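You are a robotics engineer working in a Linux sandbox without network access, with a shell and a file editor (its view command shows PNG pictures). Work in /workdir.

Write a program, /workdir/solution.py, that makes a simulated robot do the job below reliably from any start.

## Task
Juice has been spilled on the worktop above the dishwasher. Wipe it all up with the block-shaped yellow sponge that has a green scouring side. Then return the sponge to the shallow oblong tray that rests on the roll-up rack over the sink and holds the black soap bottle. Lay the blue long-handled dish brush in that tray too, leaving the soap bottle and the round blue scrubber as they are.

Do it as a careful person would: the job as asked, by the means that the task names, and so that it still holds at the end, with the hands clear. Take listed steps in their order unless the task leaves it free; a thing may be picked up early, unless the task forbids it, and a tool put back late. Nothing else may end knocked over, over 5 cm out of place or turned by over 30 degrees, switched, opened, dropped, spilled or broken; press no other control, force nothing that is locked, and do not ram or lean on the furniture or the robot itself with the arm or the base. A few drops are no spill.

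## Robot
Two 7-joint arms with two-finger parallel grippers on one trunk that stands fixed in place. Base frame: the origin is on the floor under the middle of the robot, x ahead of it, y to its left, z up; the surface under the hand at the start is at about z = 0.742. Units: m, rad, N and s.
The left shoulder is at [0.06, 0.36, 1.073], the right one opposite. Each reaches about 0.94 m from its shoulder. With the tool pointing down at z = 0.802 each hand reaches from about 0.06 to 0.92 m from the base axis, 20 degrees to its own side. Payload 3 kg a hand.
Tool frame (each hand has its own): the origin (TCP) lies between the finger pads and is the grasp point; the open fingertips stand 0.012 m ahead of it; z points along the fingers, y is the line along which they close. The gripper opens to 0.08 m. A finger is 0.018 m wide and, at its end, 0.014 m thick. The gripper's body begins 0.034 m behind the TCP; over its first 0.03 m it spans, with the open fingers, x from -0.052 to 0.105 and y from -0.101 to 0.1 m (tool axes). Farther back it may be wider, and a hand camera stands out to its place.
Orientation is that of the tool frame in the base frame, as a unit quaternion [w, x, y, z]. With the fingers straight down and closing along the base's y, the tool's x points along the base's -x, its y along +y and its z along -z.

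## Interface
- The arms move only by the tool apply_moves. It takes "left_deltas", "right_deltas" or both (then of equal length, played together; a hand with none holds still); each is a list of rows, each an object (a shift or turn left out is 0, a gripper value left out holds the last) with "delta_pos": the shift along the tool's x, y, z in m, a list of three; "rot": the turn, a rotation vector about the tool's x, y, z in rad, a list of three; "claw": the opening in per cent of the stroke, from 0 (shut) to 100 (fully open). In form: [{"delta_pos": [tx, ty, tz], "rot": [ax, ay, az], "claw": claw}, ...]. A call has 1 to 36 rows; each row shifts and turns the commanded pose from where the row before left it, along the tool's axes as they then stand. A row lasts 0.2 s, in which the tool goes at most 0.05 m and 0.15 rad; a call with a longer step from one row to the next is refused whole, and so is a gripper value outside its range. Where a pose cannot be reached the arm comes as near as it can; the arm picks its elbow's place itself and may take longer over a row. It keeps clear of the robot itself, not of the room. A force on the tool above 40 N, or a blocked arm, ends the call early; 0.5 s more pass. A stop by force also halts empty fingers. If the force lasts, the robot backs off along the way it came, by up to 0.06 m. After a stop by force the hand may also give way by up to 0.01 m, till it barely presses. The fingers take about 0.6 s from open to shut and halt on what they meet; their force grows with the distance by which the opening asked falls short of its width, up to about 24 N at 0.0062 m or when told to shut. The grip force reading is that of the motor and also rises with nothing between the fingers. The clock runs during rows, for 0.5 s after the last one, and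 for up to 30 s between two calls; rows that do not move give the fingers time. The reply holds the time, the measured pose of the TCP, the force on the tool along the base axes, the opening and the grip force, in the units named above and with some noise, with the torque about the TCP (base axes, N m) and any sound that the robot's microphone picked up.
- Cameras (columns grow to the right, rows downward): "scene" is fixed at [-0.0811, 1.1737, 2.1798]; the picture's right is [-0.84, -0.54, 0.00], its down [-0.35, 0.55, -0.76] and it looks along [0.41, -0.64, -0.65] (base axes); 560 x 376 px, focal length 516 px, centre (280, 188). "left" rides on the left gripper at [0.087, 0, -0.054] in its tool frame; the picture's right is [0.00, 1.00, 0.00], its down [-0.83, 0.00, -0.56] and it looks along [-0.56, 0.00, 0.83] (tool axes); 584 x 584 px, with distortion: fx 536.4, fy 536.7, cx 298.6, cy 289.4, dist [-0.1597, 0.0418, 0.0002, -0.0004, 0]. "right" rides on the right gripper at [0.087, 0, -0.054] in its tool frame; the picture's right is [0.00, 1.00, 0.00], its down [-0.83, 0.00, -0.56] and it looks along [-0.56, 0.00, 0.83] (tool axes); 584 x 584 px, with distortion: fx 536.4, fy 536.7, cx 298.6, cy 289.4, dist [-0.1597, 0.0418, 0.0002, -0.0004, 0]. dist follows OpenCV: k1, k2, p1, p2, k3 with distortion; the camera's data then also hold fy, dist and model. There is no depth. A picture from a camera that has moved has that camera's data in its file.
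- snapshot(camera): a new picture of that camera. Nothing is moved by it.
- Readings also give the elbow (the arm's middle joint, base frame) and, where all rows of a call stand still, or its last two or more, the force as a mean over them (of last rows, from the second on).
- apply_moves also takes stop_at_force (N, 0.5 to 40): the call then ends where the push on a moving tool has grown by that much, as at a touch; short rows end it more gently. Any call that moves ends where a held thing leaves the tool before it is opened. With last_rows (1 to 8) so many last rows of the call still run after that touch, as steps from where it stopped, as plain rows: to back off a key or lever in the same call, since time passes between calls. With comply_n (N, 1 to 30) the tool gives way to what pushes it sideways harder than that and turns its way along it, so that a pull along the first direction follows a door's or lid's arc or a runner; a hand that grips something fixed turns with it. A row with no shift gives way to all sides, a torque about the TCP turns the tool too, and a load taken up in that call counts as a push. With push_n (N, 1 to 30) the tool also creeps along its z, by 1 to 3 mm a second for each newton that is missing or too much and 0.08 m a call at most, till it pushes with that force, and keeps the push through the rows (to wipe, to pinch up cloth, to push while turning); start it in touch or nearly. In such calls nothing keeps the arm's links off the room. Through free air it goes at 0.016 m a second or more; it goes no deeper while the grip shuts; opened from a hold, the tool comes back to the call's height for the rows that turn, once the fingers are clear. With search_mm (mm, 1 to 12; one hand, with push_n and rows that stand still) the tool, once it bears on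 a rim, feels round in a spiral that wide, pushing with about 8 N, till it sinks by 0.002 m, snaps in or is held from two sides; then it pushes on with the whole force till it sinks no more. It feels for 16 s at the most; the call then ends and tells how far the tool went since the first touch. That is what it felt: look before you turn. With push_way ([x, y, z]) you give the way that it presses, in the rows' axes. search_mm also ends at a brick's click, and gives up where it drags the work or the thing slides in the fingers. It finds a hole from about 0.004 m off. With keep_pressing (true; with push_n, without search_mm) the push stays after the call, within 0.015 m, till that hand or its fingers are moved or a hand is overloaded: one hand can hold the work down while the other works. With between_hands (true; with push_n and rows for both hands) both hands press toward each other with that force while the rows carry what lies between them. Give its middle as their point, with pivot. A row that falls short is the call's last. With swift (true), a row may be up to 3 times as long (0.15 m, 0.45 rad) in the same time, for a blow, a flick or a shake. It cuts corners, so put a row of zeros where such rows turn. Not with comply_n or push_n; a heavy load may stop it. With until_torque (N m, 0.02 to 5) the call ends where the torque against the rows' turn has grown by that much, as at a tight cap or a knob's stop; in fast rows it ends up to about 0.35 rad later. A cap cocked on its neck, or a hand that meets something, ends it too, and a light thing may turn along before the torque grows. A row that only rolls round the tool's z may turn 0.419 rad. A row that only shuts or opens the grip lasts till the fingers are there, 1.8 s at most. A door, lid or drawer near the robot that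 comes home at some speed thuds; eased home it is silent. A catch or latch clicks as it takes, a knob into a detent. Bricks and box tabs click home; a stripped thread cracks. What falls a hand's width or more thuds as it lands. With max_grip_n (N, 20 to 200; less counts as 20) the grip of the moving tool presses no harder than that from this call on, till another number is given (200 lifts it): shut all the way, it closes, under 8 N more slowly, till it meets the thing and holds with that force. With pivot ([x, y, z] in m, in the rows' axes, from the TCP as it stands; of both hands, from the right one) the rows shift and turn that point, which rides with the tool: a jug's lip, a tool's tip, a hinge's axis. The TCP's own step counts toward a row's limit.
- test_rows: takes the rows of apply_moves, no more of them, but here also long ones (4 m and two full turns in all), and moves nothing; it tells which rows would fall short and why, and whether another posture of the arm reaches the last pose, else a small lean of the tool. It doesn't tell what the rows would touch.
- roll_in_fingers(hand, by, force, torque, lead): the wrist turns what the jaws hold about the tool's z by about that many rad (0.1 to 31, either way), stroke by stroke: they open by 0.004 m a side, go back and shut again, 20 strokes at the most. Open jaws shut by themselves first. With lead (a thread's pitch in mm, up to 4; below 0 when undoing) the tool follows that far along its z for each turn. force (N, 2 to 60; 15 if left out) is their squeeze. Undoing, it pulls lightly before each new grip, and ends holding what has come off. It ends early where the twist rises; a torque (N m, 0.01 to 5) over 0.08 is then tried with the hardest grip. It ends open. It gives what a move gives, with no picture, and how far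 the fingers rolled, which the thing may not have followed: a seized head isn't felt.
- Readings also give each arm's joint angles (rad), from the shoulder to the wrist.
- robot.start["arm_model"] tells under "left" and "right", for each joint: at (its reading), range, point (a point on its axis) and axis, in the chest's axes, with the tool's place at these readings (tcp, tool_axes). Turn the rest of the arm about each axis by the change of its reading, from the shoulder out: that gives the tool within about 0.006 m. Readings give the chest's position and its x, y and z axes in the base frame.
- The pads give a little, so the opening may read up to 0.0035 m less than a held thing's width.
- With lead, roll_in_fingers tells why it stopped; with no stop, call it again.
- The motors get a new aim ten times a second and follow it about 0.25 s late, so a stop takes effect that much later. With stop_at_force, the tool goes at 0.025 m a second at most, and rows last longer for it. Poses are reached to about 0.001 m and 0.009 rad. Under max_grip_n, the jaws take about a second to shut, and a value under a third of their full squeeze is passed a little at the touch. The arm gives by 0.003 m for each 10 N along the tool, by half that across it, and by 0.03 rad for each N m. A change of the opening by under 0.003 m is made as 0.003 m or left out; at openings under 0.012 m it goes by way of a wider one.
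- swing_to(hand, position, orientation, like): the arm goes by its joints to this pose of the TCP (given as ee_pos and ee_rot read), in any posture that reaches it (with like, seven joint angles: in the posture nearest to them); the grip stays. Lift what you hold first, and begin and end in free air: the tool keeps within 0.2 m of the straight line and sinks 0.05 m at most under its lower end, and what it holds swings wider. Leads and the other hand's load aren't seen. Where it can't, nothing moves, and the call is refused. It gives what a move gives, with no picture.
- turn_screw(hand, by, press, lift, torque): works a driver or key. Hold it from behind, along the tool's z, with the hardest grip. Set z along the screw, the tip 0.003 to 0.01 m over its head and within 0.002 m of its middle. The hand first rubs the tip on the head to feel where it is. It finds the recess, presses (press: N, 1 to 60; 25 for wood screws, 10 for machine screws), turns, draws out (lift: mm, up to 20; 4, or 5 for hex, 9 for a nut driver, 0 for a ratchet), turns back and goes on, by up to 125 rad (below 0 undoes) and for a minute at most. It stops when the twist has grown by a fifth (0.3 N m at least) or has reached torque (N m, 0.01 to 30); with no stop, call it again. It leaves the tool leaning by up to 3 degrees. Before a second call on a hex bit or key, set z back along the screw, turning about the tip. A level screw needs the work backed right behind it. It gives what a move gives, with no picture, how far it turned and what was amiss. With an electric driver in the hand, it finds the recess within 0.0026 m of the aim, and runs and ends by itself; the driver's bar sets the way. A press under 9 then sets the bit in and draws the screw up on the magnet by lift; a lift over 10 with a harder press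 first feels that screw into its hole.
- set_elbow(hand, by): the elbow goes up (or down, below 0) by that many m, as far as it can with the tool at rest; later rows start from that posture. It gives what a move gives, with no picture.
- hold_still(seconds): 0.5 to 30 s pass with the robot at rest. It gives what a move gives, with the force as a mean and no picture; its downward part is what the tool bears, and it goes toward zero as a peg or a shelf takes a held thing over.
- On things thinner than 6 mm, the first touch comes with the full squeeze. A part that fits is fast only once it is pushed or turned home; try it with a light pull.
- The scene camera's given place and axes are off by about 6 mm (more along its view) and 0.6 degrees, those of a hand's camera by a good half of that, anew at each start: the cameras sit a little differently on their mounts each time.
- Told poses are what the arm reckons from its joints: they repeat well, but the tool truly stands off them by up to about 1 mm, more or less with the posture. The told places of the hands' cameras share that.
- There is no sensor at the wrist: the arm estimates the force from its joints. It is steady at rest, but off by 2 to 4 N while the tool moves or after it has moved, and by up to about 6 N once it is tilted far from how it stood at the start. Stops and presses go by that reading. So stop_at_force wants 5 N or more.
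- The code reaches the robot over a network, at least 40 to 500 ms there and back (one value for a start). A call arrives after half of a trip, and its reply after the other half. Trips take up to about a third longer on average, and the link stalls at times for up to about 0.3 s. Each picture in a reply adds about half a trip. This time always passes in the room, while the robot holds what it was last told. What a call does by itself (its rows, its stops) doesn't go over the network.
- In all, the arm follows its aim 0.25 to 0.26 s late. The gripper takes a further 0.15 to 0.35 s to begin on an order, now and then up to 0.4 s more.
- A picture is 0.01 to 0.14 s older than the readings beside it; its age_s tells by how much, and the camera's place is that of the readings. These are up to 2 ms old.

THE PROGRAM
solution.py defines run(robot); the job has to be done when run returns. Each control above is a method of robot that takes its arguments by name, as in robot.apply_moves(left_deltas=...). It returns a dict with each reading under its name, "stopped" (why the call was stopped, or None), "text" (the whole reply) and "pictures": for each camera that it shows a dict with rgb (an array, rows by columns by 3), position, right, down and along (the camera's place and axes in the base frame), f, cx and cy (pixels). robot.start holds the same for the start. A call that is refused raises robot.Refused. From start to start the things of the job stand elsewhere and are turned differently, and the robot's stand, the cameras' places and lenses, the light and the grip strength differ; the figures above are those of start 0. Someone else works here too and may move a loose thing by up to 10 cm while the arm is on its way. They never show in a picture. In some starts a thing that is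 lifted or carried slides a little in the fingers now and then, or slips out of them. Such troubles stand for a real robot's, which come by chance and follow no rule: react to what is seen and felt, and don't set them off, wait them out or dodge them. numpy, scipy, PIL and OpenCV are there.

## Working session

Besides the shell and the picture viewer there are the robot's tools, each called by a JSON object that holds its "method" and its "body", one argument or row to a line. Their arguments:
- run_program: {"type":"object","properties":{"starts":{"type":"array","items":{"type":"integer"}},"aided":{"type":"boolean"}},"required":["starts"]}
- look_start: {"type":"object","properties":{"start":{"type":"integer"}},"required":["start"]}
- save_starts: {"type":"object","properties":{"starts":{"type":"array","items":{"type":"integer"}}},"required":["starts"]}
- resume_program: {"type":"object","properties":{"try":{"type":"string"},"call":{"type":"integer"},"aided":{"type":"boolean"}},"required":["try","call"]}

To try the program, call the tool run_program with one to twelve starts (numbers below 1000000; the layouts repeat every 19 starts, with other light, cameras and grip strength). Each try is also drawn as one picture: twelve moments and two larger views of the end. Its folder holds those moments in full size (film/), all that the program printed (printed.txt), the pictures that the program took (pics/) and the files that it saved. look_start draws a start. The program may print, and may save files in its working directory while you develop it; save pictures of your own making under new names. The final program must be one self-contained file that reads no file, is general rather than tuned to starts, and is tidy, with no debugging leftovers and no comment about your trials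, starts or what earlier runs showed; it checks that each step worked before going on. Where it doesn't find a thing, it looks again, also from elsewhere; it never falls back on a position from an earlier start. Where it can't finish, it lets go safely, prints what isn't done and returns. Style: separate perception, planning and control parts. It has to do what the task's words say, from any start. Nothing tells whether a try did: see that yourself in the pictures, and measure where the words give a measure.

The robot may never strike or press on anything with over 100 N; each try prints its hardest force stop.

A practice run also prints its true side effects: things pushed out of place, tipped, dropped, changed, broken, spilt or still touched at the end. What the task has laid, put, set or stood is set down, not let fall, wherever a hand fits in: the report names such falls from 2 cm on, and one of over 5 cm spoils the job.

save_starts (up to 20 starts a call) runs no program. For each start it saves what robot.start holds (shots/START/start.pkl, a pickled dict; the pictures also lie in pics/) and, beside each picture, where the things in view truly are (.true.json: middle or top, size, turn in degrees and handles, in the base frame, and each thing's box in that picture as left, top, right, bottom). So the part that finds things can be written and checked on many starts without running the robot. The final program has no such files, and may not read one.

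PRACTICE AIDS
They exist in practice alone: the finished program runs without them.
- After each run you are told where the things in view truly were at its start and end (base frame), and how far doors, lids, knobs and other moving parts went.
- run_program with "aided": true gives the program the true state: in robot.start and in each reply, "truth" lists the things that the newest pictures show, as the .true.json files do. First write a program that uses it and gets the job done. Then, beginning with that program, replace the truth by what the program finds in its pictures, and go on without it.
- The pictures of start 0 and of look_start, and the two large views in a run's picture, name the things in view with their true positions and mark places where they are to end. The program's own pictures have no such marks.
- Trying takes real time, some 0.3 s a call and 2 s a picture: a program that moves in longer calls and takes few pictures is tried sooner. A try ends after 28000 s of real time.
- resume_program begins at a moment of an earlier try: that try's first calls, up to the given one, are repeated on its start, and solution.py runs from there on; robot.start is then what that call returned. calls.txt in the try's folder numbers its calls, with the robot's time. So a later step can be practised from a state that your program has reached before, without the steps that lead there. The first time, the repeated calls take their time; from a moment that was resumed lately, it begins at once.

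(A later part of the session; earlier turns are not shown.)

```bash
cd /workdir && cat src/e_job.py
```

```text
# ======================================================================================
# The job
# ======================================================================================

CLOSE_VIEW, WIDE_VIEW = 0.3, 0.45       # distances from which the hands look
SET_DOWN_FROM = 0.016


class Stuck(Exception):
    """The job cannot be carried on."""


class Job:
    def __init__(self, robot):
        self.robot = robot
        self.kitchen = Kitchen()
        self.arms = {hand: Arm(robot, hand) for hand in HANDS}
        self.planner = Planner(self.kitchen, {hand: arm.reach for hand, arm in self.arms.items()})
        self.heights = []       # measurements of the worktop's height
        self.unsure = {SPONGE, BRUSH}       # things whose place has to be measured anew
        self.juice_left = None              # points at which juice was last seen
        self.underway = None                # the plan whose thing the fingers stand around or hold

    # ---- getting about

    def travel(self, arm, goal):
        if not arm.is_at(goal):
            route = self.planner.free_route(arm.hand, arm.pose, goal)
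            if route is None:
                raise Setback(f"no clear way for the {arm.hand} hand")
            arm.move(route[1:], FAST)

    def use(self, hand):
        """The arm, once the other one is out of its way."""
        for other in self.arms.values():
            if other.hand != hand:
                self.travel(other, other.reach.parking)
        return self.arms[hand]

    # ---- looking

    def look_at(self, target, distance):
        """Views of a point from two sides, by the hand that is best placed for it."""
        def remoteness(hand):
            arm = self.arms[hand]
            return np.linalg.norm(target - arm.reach.shoulder) + 0.15 * arm.is_at(arm.reach.parking)

        options = [(hand, self.planner.viewpoints(hand, target, distance)) for hand in sorted(HANDS, key=remoteness)]
        hand, poses = max(options, key=lambda option: len(option[1]))
        arm, views = self.use(hand), []
        poses.sort(key=lambda pose: distance_between(pose, arm.pose) + 0.1 * angle_between(pose, arm.pose))
        for pose in poses:
            self.travel(arm, pose)
            views.append(arm.look())
        return views

    def search_points(self):
        """Points whose wide views together cover the worktop and the rack."""
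        kitchen = self.kitchen
        return [np.array([kitchen.front_x + ahead, kitchen.sink_y + aside, kitchen.worktop_z])
                for ahead, aside in ((0.22, 0.3), (0.25, 0.02), (0.25, 0.55), (0.4, 0.25), (0.15, -0.2), (0.05, 0.3))]

    def without_scrubber(self, views):
        for view in views:
            view.hide(SCRUBBER.outlines(self.kitchen.scrubber), 8)
        return views

    def note_height(self, height):
        self.heights.append(height)
        self.kitchen.worktop_z = float(np.median(self.heights))

    def start_views(self):
        start = self.robot.start
        hand_views = [arm.camera.view(start, arm.pose, arm.opening) for arm in self.arms.values()]
        return [View(start["pictures"]["scene"]), *hand_views]

    def lookouts(self):
        """Views from high up and near the robot, for when nothing is known yet."""
        for hand, yaw, lean in itertools.product(("right", "left"), (0.0, 0.6, -0.6), (0.2, -0.1)):
            arm = self.use(hand)
            self.travel(arm, make_pose(arm.reach.shoulder * [1, 0.5, 1] + [0.42, 0, 0.2], hand_rotation(yaw, lean)))
            yield [arm.look()]

    def find_tray(self, start_views):
        """Find the scrubber roughly, then look at the tray around it."""
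        kitchen = self.kitchen
        for views in itertools.chain([start_views], self.lookouts()):
            rough = spot(SCRUBBER, views, kitchen.floor_z, lambda point: 0.4 < point[0] < 1.2 and abs(point[1]) < 0.6)
            if rough:
                kitchen.scrubber, kitchen.tray = rough.pose, make_pose(rough.pose[:3, 3])
                if self.measure_tray():
                    return
        raise Stuck("the tray was not found")

    def measure_tray(self):
        """Measure the tray and what stands in it; returns whether that worked."""
        kitchen = self.kitchen
        for distance in (0.36, 0.44):
            views = self.look_at(transform(kitchen.tray, -0.04 * AHEAD), distance)
            for view in views if BRUSH in kitchen.things else []:
                view.hide(BRUSH.outlines(kitchen.things[BRUSH]), 4)
            scrubber = measure(SCRUBBER, views, kitchen.floor_z, lambda point: kitchen.tray_overhang(point) < 0.1)
            if scrubber is None or scrubber.match < FAIR_MATCH[SCRUBBER]:
                continue
            self.note_height(transform(scrubber.pose, SCRUBBER.core)[2] - SCRUBBER.core[2] - TRAY_FLOOR_ABOVE_WORKTOP)
            scrubber = settle(SCRUBBER, views, scrubber, kitchen.floor_z)
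            tray = find_tray(views, scrubber.pose[:3, 3], kitchen.floor_z)
            if tray.match > 0.08:
                kitchen.scrubber, kitchen.tray = scrubber.pose, tray.pose
                kitchen.bottle = find_bottle(views, tray.pose)
                return True
        return False

    def locate(self, shape):
        """Measure a thing where it was last seen; where it is not there, search for it."""
        kitchen = self.kitchen
        last = kitchen.things.get(shape)
        target = None if last is None else transform(last, shape.middle)
        lookouts = self.search_points() if last is None else [target, *self.search_points()]
        for _ in range(14):
            if target is None:
                if not lookouts:
                    break
                views = self.without_scrubber(self.look_at(lookouts.pop(0), WIDE_VIEW))
                rough = spot(shape, views, kitchen.worktop_z, kitchen.within_bounds)
                target = rough and transform(rough.pose, shape.middle)
                continue
            target[2] = kitchen.support_z(target) + 0.02
            views = self.without_scrubber(self.look_at(target, CLOSE_VIEW))
            for view in views if shape is SPONGE else []:
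                view.hide_pixels(view.mask(BRUSH), 4)
            sighting = measure(shape, views, kitchen.support_z(target), kitchen.within_bounds)
            if sighting is None or sighting.match < 0.4:
                target = None
                continue
            middle = transform(sighting.pose, shape.middle)
            if np.linalg.norm((middle - target)[:2]) > 0.06:
                target = middle
            elif sighting.match < FAIR_MATCH[shape] or not kitchen.has_room_for(shape, sighting.pose):
                target = None
            else:
                support_z = kitchen.support_z(transform(sighting.pose, shape.core))
                kitchen.things[shape] = settle(shape, views, sighting, support_z).pose
                self.unsure.discard(shape)
                return sighting
        raise Stuck(f"the {shape.name} was not found")

    def survey(self):
        """Find the tray, the spill, the brush and the sponge; returns whether all were found."""
        kitchen = self.kitchen
        start_views = self.start_views()
        self.find_tray(start_views)
        views = []
        for point in self.search_points():
            pair = self.without_scrubber(self.look_at(point, WIDE_VIEW))
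            views += pair
            kitchen.juice = find_juice(pair, kitchen.worktop_area(), 1e-4)
            if len(kitchen.juice):
                break
        else:
            return False
        self.juice_left = kitchen.juice
        kitchen.towel_stand = find_towel_stand(views + start_views[:1], kitchen.worktop_area())
        for shape in (BRUSH, SPONGE):
            rough = spot(shape, views, kitchen.worktop_z, kitchen.within_bounds)
            if rough:
                kitchen.things[shape] = rough.pose
        self.locate(BRUSH)
        self.note_height(self.locate(SPONGE).pose[2, 3] - SPONGE_HALF[2])
        return True

    def look_for_juice(self):
        """Note the juice that two close views show in and around the spill."""
        kitchen = self.kitchen
        low, high = kitchen.juice.min(0), kitchen.juice.max(0)
        middle = np.array([*(low + high)[:2] / 2, kitchen.worktop_z])
        half = (high - low)[:2] / 2 + 0.07
        half[0] = min(half[0], middle[0] - kitchen.front_x + 0.02)
        views = self.look_at(middle, CLOSE_VIEW)
        if not views:
            raise Setback("the spill could not be looked at")
        for view in views:
            view.hide([corners for shape, pose in kitchen.things.items() for corners in shape.outlines(pose)], 12)
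        self.juice_left = find_juice(views, (middle, half), 1.5e-5)

    # ---- handling

    def confirm(self, arm, shape, tolerance):
        """The thing's pose as the nearing hand sees it, if it still lies where it lay."""
        known = self.kitchen.things[shape]
        sighting = fit(shape, self.without_scrubber([arm.look()]), known, UNDER_HAND[shape], stiffness=0.2)
        moved = np.linalg.norm(transform(sighting.pose - known, shape.core))
        turned = angle_between(sighting.pose, known)
        if sighting.match < 0.5 or moved > tolerance or turned > 0.3:
            raise Setback(f"the {shape.name} is not where it was")
        return sighting.pose if moved > 0.005 or turned > 0.12 else known

    def take(self, plan):
        """Close in on the thing, checking on the way that it still lies there, and grip it."""
        shape, grasp, things = plan.shape, plan.grasp, self.kitchen.things
        arm = self.use(plan.hand)
        self.unsure.add(shape)
        self.travel(arm, backed_off(things[shape] @ grasp.pose, HOVER))
        things[shape] = self.confirm(arm, shape, 0.02)
        tool, self.underway = things[shape] @ grasp.pose, plan
        arm.open_to(self.planner.widest_opening(shape, tool, grasp.width + APPROACH_PLAY))
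        arm.move([backed_off(tool, 0.035)], CAREFUL)
        self.confirm(arm, shape, 0.012)
        arm.move([tool], CAREFUL, stop_at_force=10)
        arm.grip(grasp.opening, grasp.force)
        if not arm.grips_something():
            raise Setback(f"the fingers missed the {shape.name}")
        load = HoldWatch(shape, np.linalg.inv(grasp.pose), arm.look(), arm.pose)
        if load.lost_track or np.linalg.norm(transform(load.seen.pose - load.hold, shape.core)) > 0.015:
            raise Setback(f"the {shape.name} does not sit in the fingers as planned")
        arm.load = load

    def has_slid(self, arm):
        slid = arm.load.update(arm.look(), arm.pose)
        if arm.load.lost_track or not arm.grips_something():
            raise Setback(f"the {arm.load.shape.name} no longer sits in the fingers as it did")
        return slid

    def carry(self, arm, goal):
        """Bring the held thing to rest at the goal, without letting go."""
        load, route = arm.load, None
        for _ in range(24):
            if route is None:
                route = self.planner.carry_route(
                    arm.hand, load.shape, load.hold, arm.pose, goal @ np.linalg.inv(load.hold))
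                if route is None:
                    raise Setback(f"no clear way to carry the {load.shape.name}")
                route = self.planner.kept_low(arm.hand, load.shape, load.hold, route)
                route = [*route[1:-1], shifted(route[-1], SET_DOWN_FROM * UP)]
            arm.move([route.pop(0)], STEADY)
            if self.has_slid(arm):
                route = None
            elif not route:
                if not arm.lower(SET_DOWN_FROM):
                    raise Setback(f"the {load.shape.name} met nothing to rest on")
                return
        raise Setback(f"the {load.shape.name} keeps sliding in the fingers")

    def release(self):
        """Open the fingers as wide as there is room for, and draw them back."""
        plan, arm = self.underway, self.arms[self.underway.hand]
        if arm.load:
            self.kitchen.things[plan.shape] = arm.pose @ arm.load.hold
            arm.load = None
        arm.open_to(self.planner.widest_opening(plan.shape, arm.pose, plan.grasp.width + RELEASE_PLAY))
        arm.back_off()
        arm.open_to(STROKE)
        self.underway = None

    def carry_out(self, plan):
        arm = self.arms[plan.hand]
        self.take(plan)
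        if plan.strokes:
            self.carry(arm, plan.strokes[0])
            for stroke in plan.strokes[1:]:
                arm.rub((stroke @ np.linalg.inv(arm.load.hold))[:3, 3])
            self.has_slid(arm)
        self.carry(arm, plan.goal)
        self.release()
        self.locate(plan.shape)

    def set_down_nearby(self, arm):
        load = arm.load
        if not self.planner.has_footing(load.shape, arm.pose @ load.hold):
            route = self.planner.nearest_rest(arm.hand, load.shape, load.hold, arm.pose)
            try:
                for waypoint in route[1:-1] if route else []:
                    arm.move([waypoint], STEADY)
            except Setback as setback:
                print(f"while setting down: {setback}")
        if arm.grips_something():
            arm.lower(max(load.shape.bottom(arm.pose @ load.hold) - self.kitchen.worktop_z, 0.0) + 0.02)

    def let_go(self):
        """Set down whatever is still held, as near as is safe, and lift the hand clear."""
        if self.underway:
            arm = self.arms[self.underway.hand]
            if arm.load and arm.grips_something():
                self.set_down_nearby(arm)
            self.release()

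    def persist(self, step, tries, complaint):
        """Repeat a step until it reports success; after a setback, let go and look afresh."""
        for _ in range(tries):
            try:
                self.let_go()
                if self.juice_left is not None:
                    for shape in list(self.unsure):
                        self.locate(shape)
                if step():
                    return
            except Setback as setback:
                print(f"trying again: {setback}")
        raise Stuck(complaint)

    # ---- the steps

    def wipe_up(self):
        def step():
            if len(self.juice_left):
                plan = self.planner.wiping(self.juice_left) or self.planner.out_of_the_way(BRUSH)
                if plan is None:
                    raise Stuck("there is no safe way to wipe")
                self.carry_out(plan)
                if plan.strokes:
                    self.look_for_juice()
            return len(self.juice_left) == 0

        self.persist(step, 8, "the juice could not be wiped up")

    def put_in_tray(self, shape):
        def step():
            if not self.kitchen.in_tray(shape):
                plan = self.planner.toward_tray(shape) or self.planner.making_room(shape)
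                if plan is None:
                    raise Stuck(f"there is no safe way to move the {shape.name}")
                self.carry_out(plan)
            return self.kitchen.in_tray(shape)

        self.persist(step, 16, f"the {shape.name} could not be laid in the tray")

    def inspect(self):
        """Look at the tray, what lies in it and the worktop once more."""
        if not self.measure_tray():
            return False
        self.locate(SPONGE)
        self.look_for_juice()
        return True

    def work(self):
        self.persist(self.survey, 3, "no juice was found on the worktop")
        for _ in range(3):
            self.wipe_up()
            self.put_in_tray(SPONGE)
            self.put_in_tray(BRUSH)
            self.persist(self.inspect, 3, "the result could not be checked")
            if not self.undone():
                return

    def park(self):
        for arm in self.arms.values():
            self.travel(arm, arm.reach.parking)

    def undone(self):
        wiped = self.juice_left is not None and len(self.juice_left) == 0
        return ([] if wiped else ["wiping up the juice"]) + [
            f"laying the {shape.name} in the tray" for shape in (SPONGE, BRUSH)
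            if shape in self.unsure or not self.kitchen.in_tray(shape)]


def run(robot):
    job = Job(robot)
    try:
        job.work()
    except Stuck as reason:
        print(f"giving up: {reason}")
    try:
        job.let_go()
        job.park()
    except Setback as setback:
        print(f"the hands could not be parked: {setback}")
    undone = job.undone()
    if undone:
        print("not done: " + "; ".join(undone))
    else:
        print("done: the juice is wiped up, the sponge and the brush lie in the tray")
```

```bash
cd /workdir && cat src/a_geometry.py src/d_control.py; sed -n 255,275p src/c_planning.py
```

```text
"""Wipe up spilled juice with the sponge, then lay the sponge and the dish brush in the tray.

Parts: geometry and shapes, perception, planning, control, and the job that ties them together.
Lengths are in metres, angles in radians; poses are 4 x 4 matrices in the base frame.
"""
import itertools
from dataclasses import dataclass, field
from functools import cached_property, lru_cache

import cv2
import numpy as np
from scipy import ndimage
from scipy.optimize import least_squares
from scipy.spatial import ConvexHull
from scipy.spatial.transform import Rotation

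# ======================================================================================
# Geometry and shapes
# ======================================================================================

UP = np.array([0.0, 0.0, 1.0])
AHEAD = np.array([1.0, 0.0, 0.0])

HANDS = ("left", "right")
FINGERS_DOWN = np.diag([-1.0, 1.0, -1.0])
STROKE = 0.08
CAMERA_AT = np.array([0.087, 0.0, -0.054])      # in the tool frame
CAMERA_ALONG = np.array([-0.56, 0.0, 0.83])

USUAL_WORKTOP_HEIGHT = 0.915        # first guess only; the height is measured in each run
USABLE_WORKTOP_DEPTH = 0.53         # from the wall, with a safe margin to the front edge
RACK_ABOVE_WORKTOP = 0.014
TRAY_HALF = np.array([0.185, 0.091])
TRAY_FLOOR_HALF = np.array([0.174, 0.080])
TRAY_FLOOR_ABOVE_WORKTOP = 0.017
TRAY_DEPTH = 0.015
SPONGE_HALF = np.array([0.055, 0.033, 0.014])
BRUSH_HEAD_LEAN = 0.093
SCRUBBER_RADIUS, SCRUBBER_HEIGHT = 0.054, 0.098
BOTTLE_RADIUS, BOTTLE_HEIGHT = 0.045, 0.24
TOWEL_STAND_RADIUS, TOWEL_STAND_HEIGHT = 0.075, 0.32


def turn(axis, angle):
    return Rotation.from_rotvec(angle * np.eye(3)["xyz".index(axis)]).as_matrix()


def make_pose(position=(0.0, 0.0, 0.0), rotation=np.eye(3)):
    pose = np.eye(4)
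    pose[:3, :3], pose[:3, 3] = rotation, position
    return pose


def transform(pose, points):
    """Points carried by one pose, or by each of a stack of poses."""
    moved = np.atleast_2d(points) @ np.swapaxes(pose[..., :3, :3], -1, -2) + pose[..., None, :3, 3]
    return moved[..., 0, :] if np.ndim(points) == 1 else moved


def shifted(pose, offset):
    return make_pose(pose[:3, 3] + offset, pose[:3, :3])


def backed_off(pose, distance):
    """A tool pose, or each of a stack, drawn back along its fingers."""
    return pose @ make_pose(-distance * UP)


def hand_rotation(yaw, lean=0.0, roll=0.0):
    """Fingers down, the camera looking toward the yaw; a positive lean points the fingers that way too."""
    return turn("z", yaw) @ turn("x", roll) @ turn("y", -lean) @ FINGERS_DOWN


def tool_pose(reading, hand):
    w, x, y, z = reading[f"{hand}_ee_rot"]
    return make_pose(reading[f"{hand}_ee_pos"], Rotation.from_quat([x, y, z, w]).as_matrix())


def heading(pose):
    return np.arctan2(pose[1, 0], pose[0, 0])


def wrapped(angle, middle=0.0):
    return (angle - middle + np.pi) % (2 * np.pi) - np.pi + middle


def angle_between(pose, other):
    return Rotation.from_matrix(pose[:3, :3].T @ other[:3, :3]).magnitude()


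def distance_between(pose, other):
    return np.linalg.norm(pose[:3, 3] - other[:3, 3])


def ring(centre, radius, pitch=0.0, count=16):
    """A circle whose axis leans from z toward x by pitch."""
    angles = np.linspace(0, 2 * np.pi, count, endpoint=False)
    flat = radius * np.column_stack([np.cos(angles), np.sin(angles), np.zeros(count)])
    return flat @ turn("y", pitch).T + centre


class Solid:
    """A convex body: the hull of its corner points."""

    def __init__(self, *corners):
        self.corners = np.vstack(corners)
        hull = ConvexHull(self.corners)
        self.triangles = hull.simplices
        self.planes = np.unique(hull.equations.round(6), axis=0)
        self.low, self.high = self.corners.min(0), self.corners.max(0)

    def at(self, pose):
        return Solid(transform(pose, self.corners))

    def distance(self, points):
        """A lower bound of each point's distance from the body, negative inside."""
        return (points @ self.planes[:, :3].T + self.planes[:, 3]).max(-1)

    def skin(self, spacing):
        """The corners, and points spread over the faces."""
        weights = np.array([(i, j, 24 - i - j) for i in range(25) for j in range(25 - i)]) / 24
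        dense = (weights @ self.corners[self.triangles]).reshape(-1, 3)
        keep = np.unique(np.floor(dense / spacing), axis=0, return_index=True)[1]
        return np.vstack([self.corners, dense[keep]])


def box(xs, ys, zs):
    return Solid(list(itertools.product(xs, ys, zs)))


def cylinder(foot, radius, height):
    return Solid(ring(foot, radius), ring(foot + height * UP, radius))


class Shape:
    """A thing made of convex parts. Each attitude is a rotation in which it lies at rest."""

    def __init__(self, name, parts, core, attitudes=(np.eye(3),), period=2 * np.pi):
        self.name, self.parts = name, parts
        self.core = np.array(core)          # middle of its bulkiest part
        self.attitudes = attitudes
        self.period = period                # the turn about z after which it looks the same
        self.corners = np.vstack([part.corners for part in parts])
        self.skin = np.vstack([part.skin(0.016) for part in parts])
        self.middle = (self.corners.min(0) + self.corners.max(0)) / 2
        self.radius = np.linalg.norm(self.corners - self.middle, axis=1).max()

    def resting(self, core_xy, rotation, support_z):
        """Its pose with this rotation, the core over core_xy and the lowest point on the support."""
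        height = support_z - (self.corners @ rotation[2]).min()
        return make_pose([*(core_xy - (rotation @ self.core)[:2]), height], rotation)

    def levelled(self, pose, support_z, pitch=0.0):
        """The nearest pose of rest on the support, or that pose with its x end raised by the pitch."""
        rotation = turn("z", heading(pose)) @ turn("y", -pitch) @ self.attitude(pose)
        return self.resting(transform(pose, self.core)[:2], rotation, support_z)

    def attitude(self, pose):
        """The attitude of rest that is nearest to the pose."""
        return max(self.attitudes, key=lambda attitude: attitude[2] @ pose[2, :3])

    def bottom(self, pose):
        return transform(pose, self.corners)[:, 2].min()

    def solids(self, pose):
        return [part.at(pose) for part in self.parts]

    def outlines(self, pose):
        return [transform(pose, part.corners) for part in self.parts]

    def displacement(self, pose, other):
        """How far the point that moves most lies apart in two poses."""
        return np.linalg.norm(transform(pose, self.corners) - transform(other, self.corners), axis=1).max()


def sponge_shape():
    """Origin in the middle, x along its length."""
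    rounding = 0.011
    centres = np.array(list(itertools.product((-1, 1), repeat=3))) * (SPONGE_HALF - [rounding, rounding, 0])
    points = np.vstack([ring(centre, rounding - 0.001, count=12) for centre in centres])
    return Shape("sponge", [Solid(points[ConvexHull(points).vertices])], (0, 0, 0),
                 attitudes=[turn("x", roll) for roll in (0.0, np.pi / 2, -np.pi / 2)], period=np.pi)


def brush_shape():
    """Standing on its bristles: origin under the head, x along the handle."""
    def head(height, radius):
        return ring(0.003 * UP + height * turn("y", BRUSH_HEAD_LEAN)[:, 2], radius, BRUSH_HEAD_LEAN)

    spine = [(0.012, 0.054, 0.007, 0.0), (0.078, 0.049, 0.0065, 0.2), (0.116, 0.038, 0.0068, 0.35),
             (0.173, 0.0125, 0.0058, 0.45), (0.188, 0.004, 0.0035, 0.5)]
    sections = [ring((x, 0, z), radius, np.pi / 2 + slope, 8) for x, z, radius, slope in spine]
    parts = [Solid(head(0.0, 0.029), head(0.039, 0.021)),
             Solid(head(0.039, 0.0235), head(0.049, 0.023), head(0.054, 0.014)),
             Solid(*sections[0:2]), Solid(*sections[1:3]), Solid(*sections[2:5])]
    toppled = [turn("y", pitch) @ turn("x", side * roll) for roll, pitch in ((1.63, 0.12), (2.7, 0.1))
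               for side in (-1, 1)]
    return Shape("dish brush", parts, (0.003, 0, 0.033), attitudes=[np.eye(3), *toppled])


def scrubber_shape():
    """Origin under the middle, x along its loop handle."""
    body = Solid(ring((0, 0, 0), 0.049, count=24), ring((0, 0, 0.046), 0.053, count=24))
    loop = Solid([(x, y, z) for y in (-0.008, 0.008) for side in (-1, 1)
                  for x, z in ((0.047 * side, 0.05), (0.045 * side, 0.075), (0.028 * side, 0.094))])
    return Shape("scrubber", [body, loop], (0, 0, 0.04), period=np.pi)


SPONGE, BRUSH, SCRUBBER = sponge_shape(), brush_shape(), scrubber_shape()


@lru_cache(maxsize=64)
def finger_solids(opening, swell=0.0):
    """The two fingers in the tool frame."""
    return [Solid([(x, side * y, z) for x in (-0.009 - swell, 0.009 + swell)
                   for z, thickness in ((0.012 + swell, 0.014), (-0.034, 0.026))
                   for y in (opening / 2 - swell, opening / 2 + thickness + swell)])
            for side in (-1, 1)]


HAND_BODY = [box((-0.052, 0.035), (-0.101, 0.101), (-0.1, -0.034)),
             box((0.0, 0.105), (-0.035, 0.035), (-0.08, -0.034)),
             cylinder(-0.26 * UP, 0.06, 0.16)]


@lru_cache(maxsize=None)
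def hand_skin(opening):
    return np.vstack([solid.skin(0.012) for solid in finger_solids(opening)]
                     + [solid.skin(0.022) for solid in HAND_BODY])


# ======================================================================================
# Control
# ======================================================================================

FAST, STEADY, CAREFUL, CREEPING = 0.045, 0.025, 0.012, 0.002        # metres a row
MAX_ROWS = 36
TOUCH_FORCE = 6.0
WIPING_FORCE = 6.0


class Setback(Exception):
    """A step did not go as planned; it may work from a fresh look."""


def rows_through(poses):
    rows = []
    for pose, following in zip(poses, poses[1:]):
        step = np.linalg.inv(pose) @ following
        rows.append({"delta_pos": step[:3, 3].tolist(), "rot": Rotation.from_matrix(step[:3, :3]).as_rotvec().tolist()})
    return rows


class Arm:
    """One arm with its gripper and camera."""

    def __init__(self, robot, hand):
        self.robot, self.hand = robot, hand
        self.reading = robot.start
        self.reach = Reach(robot.start, hand)
        self.camera = HandCamera(hand)
        self.load = None        # the HoldWatch of what it holds

    @property
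    def pose(self):
        return tool_pose(self.reading, self.hand)

    @property
    def opening(self):
        return self.reading[f"{self.hand}_gripper_width"]

    @property
    def grip_force(self):
        return self.reading[f"{self.hand}_grip_force"]

    def grips_something(self):
        return self.opening > 0.005 and self.grip_force > 2.0

    def is_at(self, pose, tolerance=0.004):
        return distance_between(self.pose, pose) < tolerance and angle_between(self.pose, pose) < 8 * tolerance

    def look(self):
        return self.camera.view(self.robot.snapshot(camera=self.hand), self.pose, self.opening)

    def play(self, rows, **options):
        """Play rows; returns why they were stopped, or None."""
        for first in range(0, len(rows), MAX_ROWS):
            batch = {f"{self.hand}_deltas": rows[first:first + MAX_ROWS]}
            try:
                self.reading = self.robot.apply_moves(**batch, **options)
            except self.robot.Refused as refusal:
                raise Setback(f"a move was refused ({refusal})") from refusal
            if self.reading["stopped"]:
                return self.reading["stopped"]
        return None

    def play_through(self, rows, **options):
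        """Play rows that should meet nothing; returns False where they have to be taken up again.

        That is where a soft thing is reported lost although the fingers still press on it.
        """
        stopped = self.play(rows, **options)
        if stopped and not ("left the tool" in stopped and self.grips_something()):
            raise Setback(f"the {self.hand} arm was {stopped}")
        return not stopped

    def move(self, waypoints, step, **options):
        """Go through the waypoints and check the arrival."""
        for _ in range(4):
            rows = rows_through(self.reach.sweep([self.pose, *waypoints], step))
            ended = self.play_through(rows + [{}], **options)
            if self.is_at(waypoints[-1]):
                return
            if ended and not self.is_at(waypoints[-1], 0.03):
                break
            waypoints = waypoints[-1:]
        raise Setback(f"the {self.hand} arm fell short")

    def lower(self, expected_drop):
        """Go down until something bears the hand; returns whether anything did.

        The force reading drifts while the arm moves, so a touch well above the expected height is tried again.
        """
        floor = shifted(self.pose, -(expected_drop + 0.012) * UP)
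        for _ in range(4):
            before = self.pose[2, 3]
            rows = rows_through(self.reach.sweep([self.pose, floor], CREEPING))
            if not self.play(rows, stop_at_force=TOUCH_FORCE):
                return False
            if self.pose[2, 3] - floor[2, 3] < 0.016 or before - self.pose[2, 3] < 0.003:
                break
        return True

    def rub(self, target):
        """Slide to above or below the target point while pressing down."""
        for _ in range(4):
            to_tool = self.pose[:3, :3].T
            shift = to_tool @ ((target - self.pose[:3, 3]) * [1, 1, 0])
            count = int(np.linalg.norm(shift) / CAREFUL) + 1
            rows = [{}] + [{"delta_pos": (shift / count).tolist()}] * count
            if self.play_through(rows, push_n=WIPING_FORCE, push_way=(to_tool @ -UP).tolist()):
                return
        raise Setback("a wiping stroke could not be finished")

    def back_off(self):
        """Draw the fingers back from what they stand around, as far as the arm reaches."""
        stages = backed_off(self.pose, 0.03), backed_off(self.pose, HOVER)
        self.play_through(rows_through(self.reach.sweep([self.pose, *stages], STEADY)) + [{}])

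    def set_opening(self, opening):
        self.play([{"claw": 100 * opening / STROKE}])
        self.play([{}])

    def open_to(self, opening):
        if abs(self.opening - opening) > 0.002:
            self.set_opening(opening)

    def grip(self, opening, force):
        """Close to the opening, and on in small steps until the fingers press with the force."""
        for extra in (0.0, 0.004, 0.008, 0.012):
            self.set_opening(max(opening - extra, 0.0))
            if self.grip_force >= force:
                break


                       if level > shape.bottom(goal @ hold) + 0.014]
        pulls = [(0.0, 0.0, 0.0), (-0.06, 0.0, 0.0), (-0.12, -0.015, 0.0), (-0.12, 0.015, 0.0), (-0.17, 0.0, 0.0)]
        rated = [(self.fall_risk(shape, hold, way), way) for way in self.detours(start, goal, raised_ends, pulls)]
        routes = [route for risk, route in sorted(rated, key=lambda item: item[0]) if risk < max_risk]
        return self.first_clear(hand, shape, hold, shape.attitude(start @ hold), routes)

    def kept_low(self, hand, shape, hold, route):
        """The route changed to keep to the lowest level for as long as it can, so that nothing can fall far."""
        dip = (self.kitchen.worktop_z + CARRY_LEVELS[0] - shape.bottom(route[1] @ hold)) * UP
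        routes = ([route[0], *(shifted(pose, dip) for pose in [*route[1:leg], rise]), rise, *route[leg:]]
                  for leg in range(len(route) - 2, 1, -1)
                  for rise in self.reaches[hand].sweep(route[leg - 1:leg + 1], 0.025)[-2:0:-1])
        if dip[2] > -0.01:
            return route
        return self.first_clear(hand, shape, hold, shape.attitude(route[0] @ hold), routes) or route

    def first_clear(self, hand, shape, hold, attitude, routes):
        """The first route on which the hand and its load touch nothing, or None; a drooping load may graze the top."""
        drooped = (shape.skin - shape.core) @ attitude.T @ turn("y", -DROOP[shape]) @ attitude + shape.core
        skins, solids = [transform(hold, shape.skin), hand_skin(CARRY_OPENING)], self.obstacles(hand, but=shape)
        return next((route for route in routes if self.is_clear(hand, route, skins, solids, 0.016)
```

```bash
cd /workdir && cat src/b_perception.py
```

```text
# ======================================================================================
# Perception
# ======================================================================================

SLIDE_AND_TURN = (0, 1, 5)          # free parameters of a fit: shifts x, y, z, turns x, y, z
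ALL_FREE = (0, 1, 2, 3, 4, 5)
UNDER_HAND = {SPONGE: SLIDE_AND_TURN, BRUSH: (0, 1)}    # from so near, the camera sees little of the brush
BETWEEN_PADS = {SPONGE: (0, 2, 4), BRUSH: ()}
CLEAR_MATCH = {SPONGE: 0.9, BRUSH: 0.845, SCRUBBER: 0.85}
FAIR_MATCH = {SPONGE: 0.75, BRUSH: 0.72, SCRUBBER: 0.7}


def disc(radius):
    size = 2 * max(1, int(round(radius))) + 1
    return cv2.getStructuringElement(cv2.MORPH_ELLIPSE, (size, size))


def morph(mask, operation, radius):
    return cv2.morphologyEx(mask.astype(np.uint8), operation, disc(radius)) > 0


def blobs(mask, min_area):
    """Connected pieces of a mask, the largest first."""
    count, labels, stats, _ = cv2.connectedComponentsWithStats(mask.astype(np.uint8))
    areas = stats[:, cv2.CC_STAT_AREA]
    return [labels == i for i in sorted(range(1, count), key=lambda i: -areas[i]) if areas[i] >= min_area]


def without_specks(mask, min_area):
    _, labels, stats, _ = cv2.connectedComponentsWithStats(mask.astype(np.uint8))
    return mask & (stats[:, cv2.CC_STAT_AREA] >= min_area)[labels]


class View:
    """One picture, undistorted, with the place of its camera."""

    def __init__(self, picture):
        self.origin = np.array(picture["position"], float)
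        self.axes = np.array([picture["right"], picture["down"], picture["along"]], float)
        self.focal = np.array([picture["f"], picture.get("fy", picture["f"])])
        pad = 30 if "dist" in picture else 0
        self.centre = np.array([picture["cx"], picture["cy"]]) + pad
        height, width = picture["rgb"].shape[:2]
        given, padded = (np.array([[self.focal[0], 0, cx], [0, self.focal[1], cy], [0, 0, 1]])
                         for cx, cy in (self.centre - pad, self.centre))
        us, vs = cv2.initUndistortRectifyMap(given, np.array(picture.get("dist", [0.0] * 5), float), None, padded,
                                             (width + 2 * pad, height + 2 * pad), cv2.CV_32FC1)
        rgb = cv2.remap(picture["rgb"], us, vs, cv2.INTER_LINEAR, borderMode=cv2.BORDER_REPLICATE)
        self.rgb = cv2.GaussianBlur(rgb.astype(np.float32) / 255, (0, 0), 0.7)
        self.visible = (us > 1) & (us < width - 2) & (vs > 1) & (vs < height - 2)
        self.hue, self.saturation, self.value = cv2.split(cv2.cvtColor(self.rgb, cv2.COLOR_RGB2HSV))

    def depth(self, points):
        return (points - self.origin) @ self.axes[2]

    def project(self, points):
        local = (points - self.origin) @ self.axes.T
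        return local[..., :2] / np.maximum(local[..., 2:], 0.01) * self.focal + self.centre

    def scale(self, point):
        """Pixels per metre at the point."""
        return self.focal[0] / max(self.depth(point), 0.03)

    def on_plane(self, pixels, z):
        flat = (np.asarray(pixels, float) - self.centre) / self.focal
        rays = flat @ self.axes[:2] + self.axes[2]
        return self.origin + rays * (z - self.origin[2]) / np.minimum(rays[..., 2:], -1e-3)

    def sample(self, image, points):
        """The image's values where a two-dimensional array of points appears; zero outside."""
        pixels = self.project(points).astype(np.float32)
        return cv2.remap(np.asarray(image, np.float32), pixels[..., 0], pixels[..., 1], cv2.INTER_LINEAR)

    def sees(self, points):
        return self.sample(self.visible, points) > 0.99

    def draw(self, corner_sets):
        """The silhouette of convex bodies."""
        canvas = np.zeros(self.visible.shape, np.uint8)
        for corners in corner_sets:
            if self.depth(corners).max() > 0.02:
                outline = cv2.convexHull(np.round(self.project(corners) * 4).astype(np.int32))
                cv2.fillConvexPoly(canvas, outline, 1, shift=2)
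        return canvas > 0

    def hide(self, corner_sets, margin):
        """Leave the pixels that these bodies cover out of account."""
        self.hide_pixels(self.draw(corner_sets), margin)

    def hide_pixels(self, mask, margin):
        self.visible &= ~morph(mask, cv2.MORPH_DILATE, margin)

    def hued(self, low, high, saturation):
        return (self.hue > low) & (self.hue < high) & (self.saturation > saturation) & (self.value > 0.06)

    @cached_property
    def colours(self):
        """The pixels that have the colours of each shape."""
        bluish, lit = self.hued(180, 216, 0.42), self.value > 0.22 * np.percentile(self.value, 75)
        lit_blue = morph(bluish & lit, cv2.MORPH_OPEN, 1)
        blue = morph(bluish & morph(lit_blue, cv2.MORPH_CLOSE, 25), cv2.MORPH_OPEN, 1)
        green = morph(self.hued(110, 158, 0.45), cv2.MORPH_OPEN, 1)
        yellow = morph(self.hued(41, 110, 0.58), cv2.MORPH_OPEN, 1)
        stripe = yellow & morph(blue, cv2.MORPH_CLOSE, 15)
        sponge = ndimage.binary_propagation(green, mask=morph(green | yellow & ~stripe, cv2.MORPH_CLOSE, 2))
        return {BRUSH: blue, SCRUBBER: blue | stripe, SPONGE: sponge}

    def mask(self, shape):
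        return self.colours[shape] & self.visible


def outline_distance(polygons, pixels):
    """Signed distance of pixels from the outline of the hulls of these point sets."""
    distances = []
    for points in polygons:
        hull = points[cv2.convexHull(points.astype(np.float32), returnPoints=False)[:, 0]]
        edges = np.roll(hull, -1, axis=0) - hull
        normals = edges[:, ::-1] * [1, -1] / (np.linalg.norm(edges, axis=1, keepdims=True) + 1e-9)
        distances.append((pixels @ normals.T - (hull * normals).sum(1)).max(1))
    return np.min(distances, axis=0)


def mount_error(view, tool):
    """How far, in the tool frame, a hand's camera sits off its told place, from how it shows the open pads."""
    pad = np.array([(0.009, 0.0493, 0.0098), (0.009, 0.04, 0.0098), (0.009, 0.0493, -0.0039),
                    (0.009, 0.0405, -0.0141), (-0.0077, 0.04, 0.0123), (-0.0077, 0.04, -0.0059)])
    pads = [pad, pad * [1, -1, 1]]
    drawn = view.draw([transform(tool, corners) for corners in pads]) & view.visible
    near = morph(drawn, cv2.MORPH_DILATE, 35) & view.visible
    dark = morph(view.value < 1.5 * np.median(view.value[drawn]) + 0.04, cv2.MORPH_OPEN, 5) & near
    edge = dark & ~morph(dark, cv2.MORPH_ERODE, 1) & morph(near, cv2.MORPH_ERODE, 2)
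    pixels = np.argwhere(edge)[::8, ::-1].astype(float)
    if len(pixels) < 20:
        return np.zeros(3)

    def misfit(shift):
        return outline_distance([view.project(transform(tool, corners + shift)) for corners in pads], pixels) + 0.5

    shift = np.zeros(3)
    for tolerance in (6.0, 2.0):
        shift = least_squares(misfit, shift, loss="cauchy", f_scale=tolerance, x_scale=1e-3).x
    return -shift


class HandCamera:
    """Turns a hand's pictures into views, with the fingers left out and the mount's error corrected."""

    def __init__(self, hand):
        self.hand = hand
        self.errors = []

    def view(self, reply, tool, opening):
        view = View(reply["pictures"][self.hand])
        if opening > STROKE - 0.001 and len(self.errors) < 5:
            self.errors.append(mount_error(view, tool))
        if self.errors:
            view.origin += tool[:3, :3] @ np.median(self.errors, axis=0)
        view.hide([transform(tool, finger.corners) for finger in finger_solids(opening, 0.003)], 3)
        return view


class Silhouette:
    """The pixels of a thing's colour that one view shows around a guessed pose."""

    def __init__(self, view, shape, pose):
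        self.view, self.shape = view, shape
        self.scale = view.scale(transform(pose, shape.core))
        near = ndimage.distance_transform_edt(~self.drawn(pose)) < 0.025 * self.scale
        solid = without_specks(view.mask(shape), (0.005 * self.scale) ** 2)
        closed = morph(solid, cv2.MORPH_CLOSE, min(0.003 * self.scale, 22))
        self.mask = ndimage.binary_fill_holes(closed) & view.visible & near
        inner = morph(view.visible & near, cv2.MORPH_ERODE, 2)
        edge = np.argwhere(self.mask & ~morph(self.mask, cv2.MORPH_ERODE, 1) & inner)[:, ::-1]
        self.edge = edge[::max(1, len(edge) // 150)].astype(float)
        self.gap = ndimage.distance_transform_edt(view.visible & ~self.mask)

    def drawn(self, pose):
        return self.view.draw(self.shape.outlines(pose))

    def residuals(self, pose):
        """Misfits in millimetres: of the seen edge from the model's, and of the model from the seen pixels."""
        polygons = [self.view.project(corners) for corners in self.shape.outlines(pose)]
        spill = ndimage.map_coordinates(self.gap, np.vstack(polygons).T[::-1], order=1, mode="nearest")
        edges = outline_distance(polygons, self.edge) + 0.5
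        return np.concatenate([edges, spill]) * 1000 / self.scale

    def overlap(self, pose):
        """Shared and joint area of the model's and the seen silhouette, in square metres."""
        drawn = self.drawn(pose) & self.view.visible
        return np.array([(drawn & self.mask).sum(), (drawn | self.mask).sum()]) / self.scale ** 2


@dataclass
class Sighting:
    pose: np.ndarray
    match: float        # shared over joint area of the silhouettes
    area: float         # shared area

    def merit(self):
        return self.match ** 2 * self.area


def fit(shape, views, pose, free, axes=np.eye(3), stiffness=0.02):
    """Refine a pose until the shape's outline matches what the views show of its colour."""
    def varied(start, values):
        step = np.zeros(6)
        step[list(free)] = values
        spin = Rotation.from_rotvec(axes @ step[3:] / 100).as_matrix()
        pivot = transform(start, shape.core)
        return make_pose(pivot - spin @ pivot + axes @ step[:3] / 1000, spin) @ start

    silhouettes = []
    for tolerance in (6.0, 1.0):
        silhouettes = [Silhouette(view, shape, pose) for view in views]
        seen = [silhouette for silhouette in silhouettes if len(silhouette.edge) > 12]
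        if not seen:
            return Sighting(pose, 0.0, 0.0)
        if not free:
            break
        result = least_squares(
            lambda values: np.concatenate([s.residuals(varied(pose, values - 1)) for s in seen]
                                          + [stiffness * (values - 1)]),
            np.ones(len(free)), loss="cauchy", f_scale=tolerance, diff_step=None, x_scale=10.0,
            ftol=1e-3, xtol=1e-3, max_nfev=40, jac="2-point")
        pose = varied(pose, result.x - 1)
    shared, joint = sum(silhouette.overlap(pose) for silhouette in silhouettes)
    return Sighting(pose, shared / max(joint, 1e-9), shared)


def guesses(shape, view, support_z, attitude, allowed):
    """Up to two distinct rough poses that would explain the coloured blobs of a view, the likeliest first."""
    mask = morph(view.mask(shape), cv2.MORPH_CLOSE, 3)
    gap = ndimage.distance_transform_edt(view.visible & ~mask).astype(np.float32)
    coloured = np.argwhere(mask)[:, ::-1].astype(float)
    scored = []
    for blob in blobs(mask, 25)[:4]:
        thickness = ndimage.distance_transform_edt(blob)
        pixel = np.argwhere(thickness > 0.8 * thickness.max()).mean(0)[::-1]
        core = view.on_plane(pixel, support_z + ((shape.core - shape.corners) @ attitude[2]).max())
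        nearby = coloured[np.linalg.norm(coloured - pixel, axis=1) < 2.5 * shape.radius * view.scale(core)]
        if not allowed(core) or not len(nearby):
            continue
        nearby, tolerance = nearby[::len(nearby) // 200 + 1], 0.01 * view.scale(core)
        for yaw in np.arange(0, shape.period, np.pi / 24):
            pose = shape.resting(core[:2], turn("z", yaw) @ attitude, support_z)
            unexplained = outline_distance([view.project(corners) for corners in shape.outlines(pose)], nearby)
            unseen = view.sample(gap, transform(pose, shape.skin[::3])[None])
            score = np.prod([np.exp(-(np.maximum(miss, 0) / tolerance) ** 2).mean() for miss in (unexplained, unseen)])
            scored.append((score, pose))
    poses = [pose for _, pose in sorted(scored, key=lambda item: -item[0])]
    return poses[:1] + list(itertools.islice((p for p in poses if shape.displacement(p, poses[0]) > 0.07), 1))


def spot(shape, views, support_z, allowed):
    """The best rough sighting that any one of the views gives, or None."""
    sightings = [fit(shape, [view], pose, SLIDE_AND_TURN) for view in views
                 for pose in guesses(shape, view, support_z, shape.attitudes[0], allowed)]
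    sightings = [s for s in sightings if s.match > 0.4 and allowed(transform(s.pose, shape.core))]
    return max(sightings, key=Sighting.merit, default=None)


def measure(shape, views, support_z, allowed):
    """The full pose from close views, or None; unusual attitudes are tried where the usual one fits badly."""
    best = None
    for attitude in shape.attitudes:
        sightings = [fit(shape, views, pose, SLIDE_AND_TURN)
                     for view in views for pose in guesses(shape, view, support_z, attitude, allowed)]
        if sightings:
            sighting = fit(shape, views, max(sightings, key=Sighting.merit).pose, ALL_FREE)
            best = max(filter(None, (best, sighting)), key=Sighting.merit)
            if best.match > CLEAR_MATCH[shape]:
                break
    return best


def settle(shape, views, sighting, support_z):
    """The sighting laid flat on its support, unless the views speak against that."""
    flat = fit(shape, views, shape.levelled(sighting.pose, support_z), SLIDE_AND_TURN)
    agrees = shape.displacement(flat.pose, sighting.pose) < 0.012 or flat.match > sighting.match - 0.03
    return flat if agrees else sighting


class HoldWatch:
    """Follows a thing in the fingers: it keeps its place in the hand camera's picture unless it slides."""

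    def __init__(self, shape, hold, view, tool):
        self.shape, self.hold = shape, hold
        self.seen = self.fitted(view, tool, hold)
        self.reference = Silhouette(view, shape, tool @ self.seen.pose)
        self.least_match = max(self.seen.match - 0.14, 0.4)

    @property
    def lost_track(self):
        return self.seen.match < self.least_match

    def fitted(self, view, tool, hold):
        sighting = fit(self.shape, [view], tool @ hold, BETWEEN_PADS[self.shape], tool[:3, :3], stiffness=0.2)
        return Sighting(np.linalg.inv(tool) @ sighting.pose, sighting.match, sighting.area)

    def update(self, view, tool):
        """Take in a new view; returns whether the thing has slid."""
        now = Silhouette(view, self.shape, tool @ self.seen.pose)
        changed = (now.mask ^ self.reference.mask) & view.visible & self.reference.view.visible
        if morph(changed, cv2.MORPH_OPEN, 6).sum() < 0.04 * self.reference.mask.sum():
            return False
        before, self.seen = self.seen, self.fitted(view, tool, self.seen.pose)
        self.reference = Silhouette(view, self.shape, tool @ self.seen.pose)
        hold, self.hold = self.hold, self.seen.pose @ np.linalg.inv(before.pose) @ self.hold
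        return self.shape.displacement(hold, self.hold) > 0.004


def plane_grid(centre, half, spacing, yaw=0.0):
    """A level grid of points; rows run along the yawed x."""
    xs, ys = np.meshgrid(*(np.arange(-h, h + spacing / 2, spacing) for h in half), indexing="ij")
    return np.stack([xs, ys, np.zeros_like(xs)], axis=-1) @ turn("z", yaw).T + centre


def find_tray(views, scrubber_at, floor_z):
    """The tray's pose (middle of its floor, x toward the wall) from its bright rim around the scrubber."""
    spacing, centre = 0.001, np.array([*scrubber_at[:2], floor_z + TRAY_DEPTH])
    along, across = np.round((TRAY_HALF - 0.003) / spacing).astype(int)

    def rim_evidence(yaw):
        grid = plane_grid(centre, 2 * TRAY_HALF - 0.04, spacing, yaw)
        ends, sides = np.zeros((2, *grid.shape[:2]))
        for view in views:
            bright = cv2.GaussianBlur(np.log(view.sample(view.value, grid) + 0.05), (0, 0), 1.0)
            clear = morph(view.sees(grid) & (view.sample(view.saturation, grid) < 0.45), cv2.MORPH_ERODE, 6)
            for axis, total in enumerate((ends, sides)):
                beside = np.maximum(np.roll(bright, 5, axis), np.roll(bright, -5, axis))
                total += np.clip(bright - beside, -0.05, 0.12) * clear
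        ends = ndimage.uniform_filter1d(ends, 2 * across - 20, axis=1)
        sides = ndimage.uniform_filter1d(sides, 2 * along - 20, axis=0)
        score = (ends[:-2 * along, across:-across] + 0.5 * ends[2 * along:, across:-across]
                 + sides[along:-along, :-2 * across] + sides[along:-along, 2 * across:]) / len(views)
        i, j = np.unravel_index(score.argmax(), score.shape)
        return score[i, j], yaw, grid[i + along, j + across]

    _, rough_yaw, _ = max((rim_evidence(yaw) for yaw in np.arange(-0.3, 0.31, 0.03)), key=lambda r: r[0])
    score, yaw, middle = max((rim_evidence(rough_yaw + yaw) for yaw in np.arange(-0.02, 0.021, 0.005)),
                             key=lambda r: r[0])
    return Sighting(make_pose([*middle[:2], floor_z], turn("z", yaw)), score, 0.0)


def find_bottle(views, tray):
    """The foot of the black bottle: the place in the tray above which the views are dark."""
    feet = plane_grid(tray[:3, 3], TRAY_FLOOR_HALF - 0.025, 0.005, heading(tray))
    dark, seen = np.zeros((2, *feet.shape[:2]))
    for view, height, side in itertools.product(views, (0.05, 0.09, 0.13), (-0.025, 0.0, 0.025)):
        points = feet + height * UP + side * tray[:3, 1]
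        open_view = view.sees(points) & (view.sample(view.mask(SCRUBBER) & (view.value > 0.3), points) < 0.5)
        dark += open_view * (view.sample(view.value, points) < 0.25)
        seen += open_view
    share = dark / (seen + 3)
    return feet[share > 0.9 * share.max()].mean(0) if share.max() > 0.4 else None


def find_towel_stand(views, area):
    """The foot of the paper towel stand, from the golden wire ring that it stands on, or None."""
    spacing = 0.003
    grid = plane_grid(area[0] + 0.006 * UP, area[1], spacing)
    radius = TOWEL_STAND_RADIUS / spacing
    kernel = np.hypot(*np.mgrid[-35:36, -35:36])
    kernel = (np.abs(kernel - radius) < 2).astype(np.float32)
    votes = np.zeros(grid.shape[:2])
    for view in views:
        gold = view.hued(37, 52, 0.5) & view.visible & ~morph(view.mask(SPONGE), cv2.MORPH_DILATE, 5)
        gold = morph(view.sample(gold, grid) > 0.3, cv2.MORPH_DILATE, 1)
        votes += cv2.filter2D(gold.astype(np.float32), -1, kernel / kernel.sum())
    best = np.unravel_index(votes.argmax(), votes.shape)
    return grid[best] - 0.006 * UP if votes[best] > 0.3 else None


def brown_patches(view, grid, min_area):
    """Where on a level grid the view shows brown liquid amid the pale worktop."""
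    spacing = np.linalg.norm(grid[0, 1] - grid[0, 0])
    logs = np.log(view.sample(view.rgb, grid) + 0.02)
    seen = view.sees(grid)
    pale = seen & (view.sample(view.saturation, grid) < 0.36) & (view.sample(view.value, grid) > 0.3)
    if pale.sum() < 100:
        return np.zeros_like(seen)
    redder, yellower = (tint - np.median(tint[pale])
                        for tint in (logs[..., 0] - logs[..., 1], logs[..., 1] - logs[..., 2]))
    brown = seen & (redder > 0.12) & (redder < 0.45) & (yellower > 0.1) & (yellower < 2.3 * redder)
    found = np.zeros_like(brown)
    for blob in blobs(morph(brown, cv2.MORPH_OPEN, 1), min_area / spacing ** 2):
        around = seen & morph(blob, cv2.MORPH_DILATE, 0.008 / spacing) & ~morph(blob, cv2.MORPH_DILATE, 0.003 / spacing)
        if around.any() and pale[around].mean() > 0.5 and np.median(redder[blob]) - np.median(redder[around]) > 0.12:
            found |= blob
    return found


def find_juice(views, area, min_area):
    """Points of an area (middle, half sizes) that show juice, and that no view shows far from any juice."""
    grid = plane_grid(*area, 0.002)
    patches = [brown_patches(view, grid, min_area) for view in views]
    juice = np.any(patches, axis=0)
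    for view, patch in zip(views, patches):
        pale = view.sees(grid) & (view.sample(view.saturation, grid) < 0.3) & (view.sample(view.value, grid) > 0.3)
        juice &= morph(patch, cv2.MORPH_DILATE, 8) | ~morph(pale, cv2.MORPH_ERODE, 3)
    return grid[juice]


@dataclass
class Kitchen:
    """What is known of the scene. The worktop lies left of the tray, whose far end is at the wall."""
    worktop_z: float = USUAL_WORKTOP_HEIGHT
    tray: np.ndarray = None
    scrubber: np.ndarray = None
    bottle: np.ndarray = None
    towel_stand: np.ndarray = None
    juice: np.ndarray = field(default_factory=lambda: np.empty((0, 3)))
    things: dict = field(default_factory=dict)      # the poses of the sponge and the brush

    @property
    def floor_z(self):
        return self.worktop_z + TRAY_FLOOR_ABOVE_WORKTOP

    @property
    def wall_x(self):
        return self.tray[0, 3] + TRAY_HALF[0]

    @property
    def front_x(self):
        return self.wall_x - USABLE_WORKTOP_DEPTH

    @property
    def sink_y(self):
        return self.tray[1, 3] + TRAY_HALF[1] + 0.04

    def worktop_area(self):
        """Middle and half sizes of the worktop beside the sink."""
        half = np.array([USABLE_WORKTOP_DEPTH / 2, 0.35])
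        return np.array([self.front_x + half[0], self.sink_y + half[1], self.worktop_z]), half

    def within_bounds(self, point):
        return self.front_x - 0.1 < point[0] < self.wall_x + 0.05 and -0.4 < point[1] - self.sink_y < 0.75

    def tray_overhang(self, points):
        """How far points stand out over the tray's outline; negative inside it."""
        return (np.abs(transform(np.linalg.inv(self.tray), points)[..., :2]) - TRAY_HALF).max()

    def support_z(self, point):
        if self.tray_overhang(point) < 0:
            return self.floor_z
        return self.worktop_z + (RACK_ABOVE_WORKTOP if point[1] < self.sink_y - 0.015 else 0.0)

    def has_room_for(self, shape, pose):
        """Whether a thing could be there: neither in the scrubber nor sunk into the worktop."""
        from_scrubber = np.linalg.norm(transform(pose, shape.core)[:2] - self.scrubber[:2, 3])
        return from_scrubber > SCRUBBER_RADIUS + 0.01 and shape.bottom(pose) > self.worktop_z - 0.02

    def in_tray(self, shape):
        """Whether a thing lies wholly within the rim, with its bulk on the tray's floor."""
        pose = self.things.get(shape)
        return (pose is not None and self.tray_overhang(transform(pose, shape.corners)) < 0.001
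                and transform(pose - shape.levelled(pose, self.floor_z), shape.core)[2] < 0.8 * TRAY_DEPTH)

    def tray_contents(self):
        if self.bottle is None:
            bottle = box((0.06, TRAY_HALF[0]), (-TRAY_HALF[1], TRAY_HALF[1]), (0, BOTTLE_HEIGHT)).at(self.tray)
        else:
            bottle = cylinder(self.bottle, BOTTLE_RADIUS, BOTTLE_HEIGHT)
        return [bottle, cylinder(self.scrubber[:3, 3], SCRUBBER_RADIUS, SCRUBBER_HEIGHT)]

    def fixtures(self):
        """All that stays as it is, the worktop first."""
        z = self.worktop_z
        worktop = box((0.2, 1.6), (-1.5, 1.5), (z - 0.3, z))
        if self.tray is None:
            return [worktop]
        wall_x, sink_y = self.wall_x, self.sink_y
        wall = box((wall_x, wall_x + 0.3), (-1.5, 1.5), (z, z + 1))
        rack = box((self.front_x, wall_x), (sink_y - 0.8, sink_y), (z - 0.1, z + RACK_ABOVE_WORKTOP))
        tap = box((wall_x - 0.24, wall_x), (sink_y - 0.8, sink_y - 0.39), (z, z + 0.6))
        (long, wide), (inner_long, inner_wide) = TRAY_HALF, TRAY_HALF - 0.007
        rim = [box(xs, ys, (-0.003, TRAY_DEPTH)).at(self.tray) for side in (-1, 1)
               for xs, ys in (((side * inner_long, side * long), (-wide, wide)),
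                              ((-long, long), (side * inner_wide, side * wide)))]
        if self.towel_stand is None:
            towels = box((wall_x - 0.17, wall_x), (sink_y + 0.5, sink_y + 0.8), (z, z + TOWEL_STAND_HEIGHT))
        else:
            towels = cylinder(self.towel_stand, TOWEL_STAND_RADIUS + 0.012, TOWEL_STAND_HEIGHT)
        return [worktop, wall, rack, tap, towels, *rim, *self.tray_contents()]

    def loose_solids(self, but=None):
        return [solid for shape, pose in self.things.items() if shape is not but for solid in shape.solids(pose)]

    def obstacles(self, but=None):
        return self.fixtures() + self.loose_solids(but)
```

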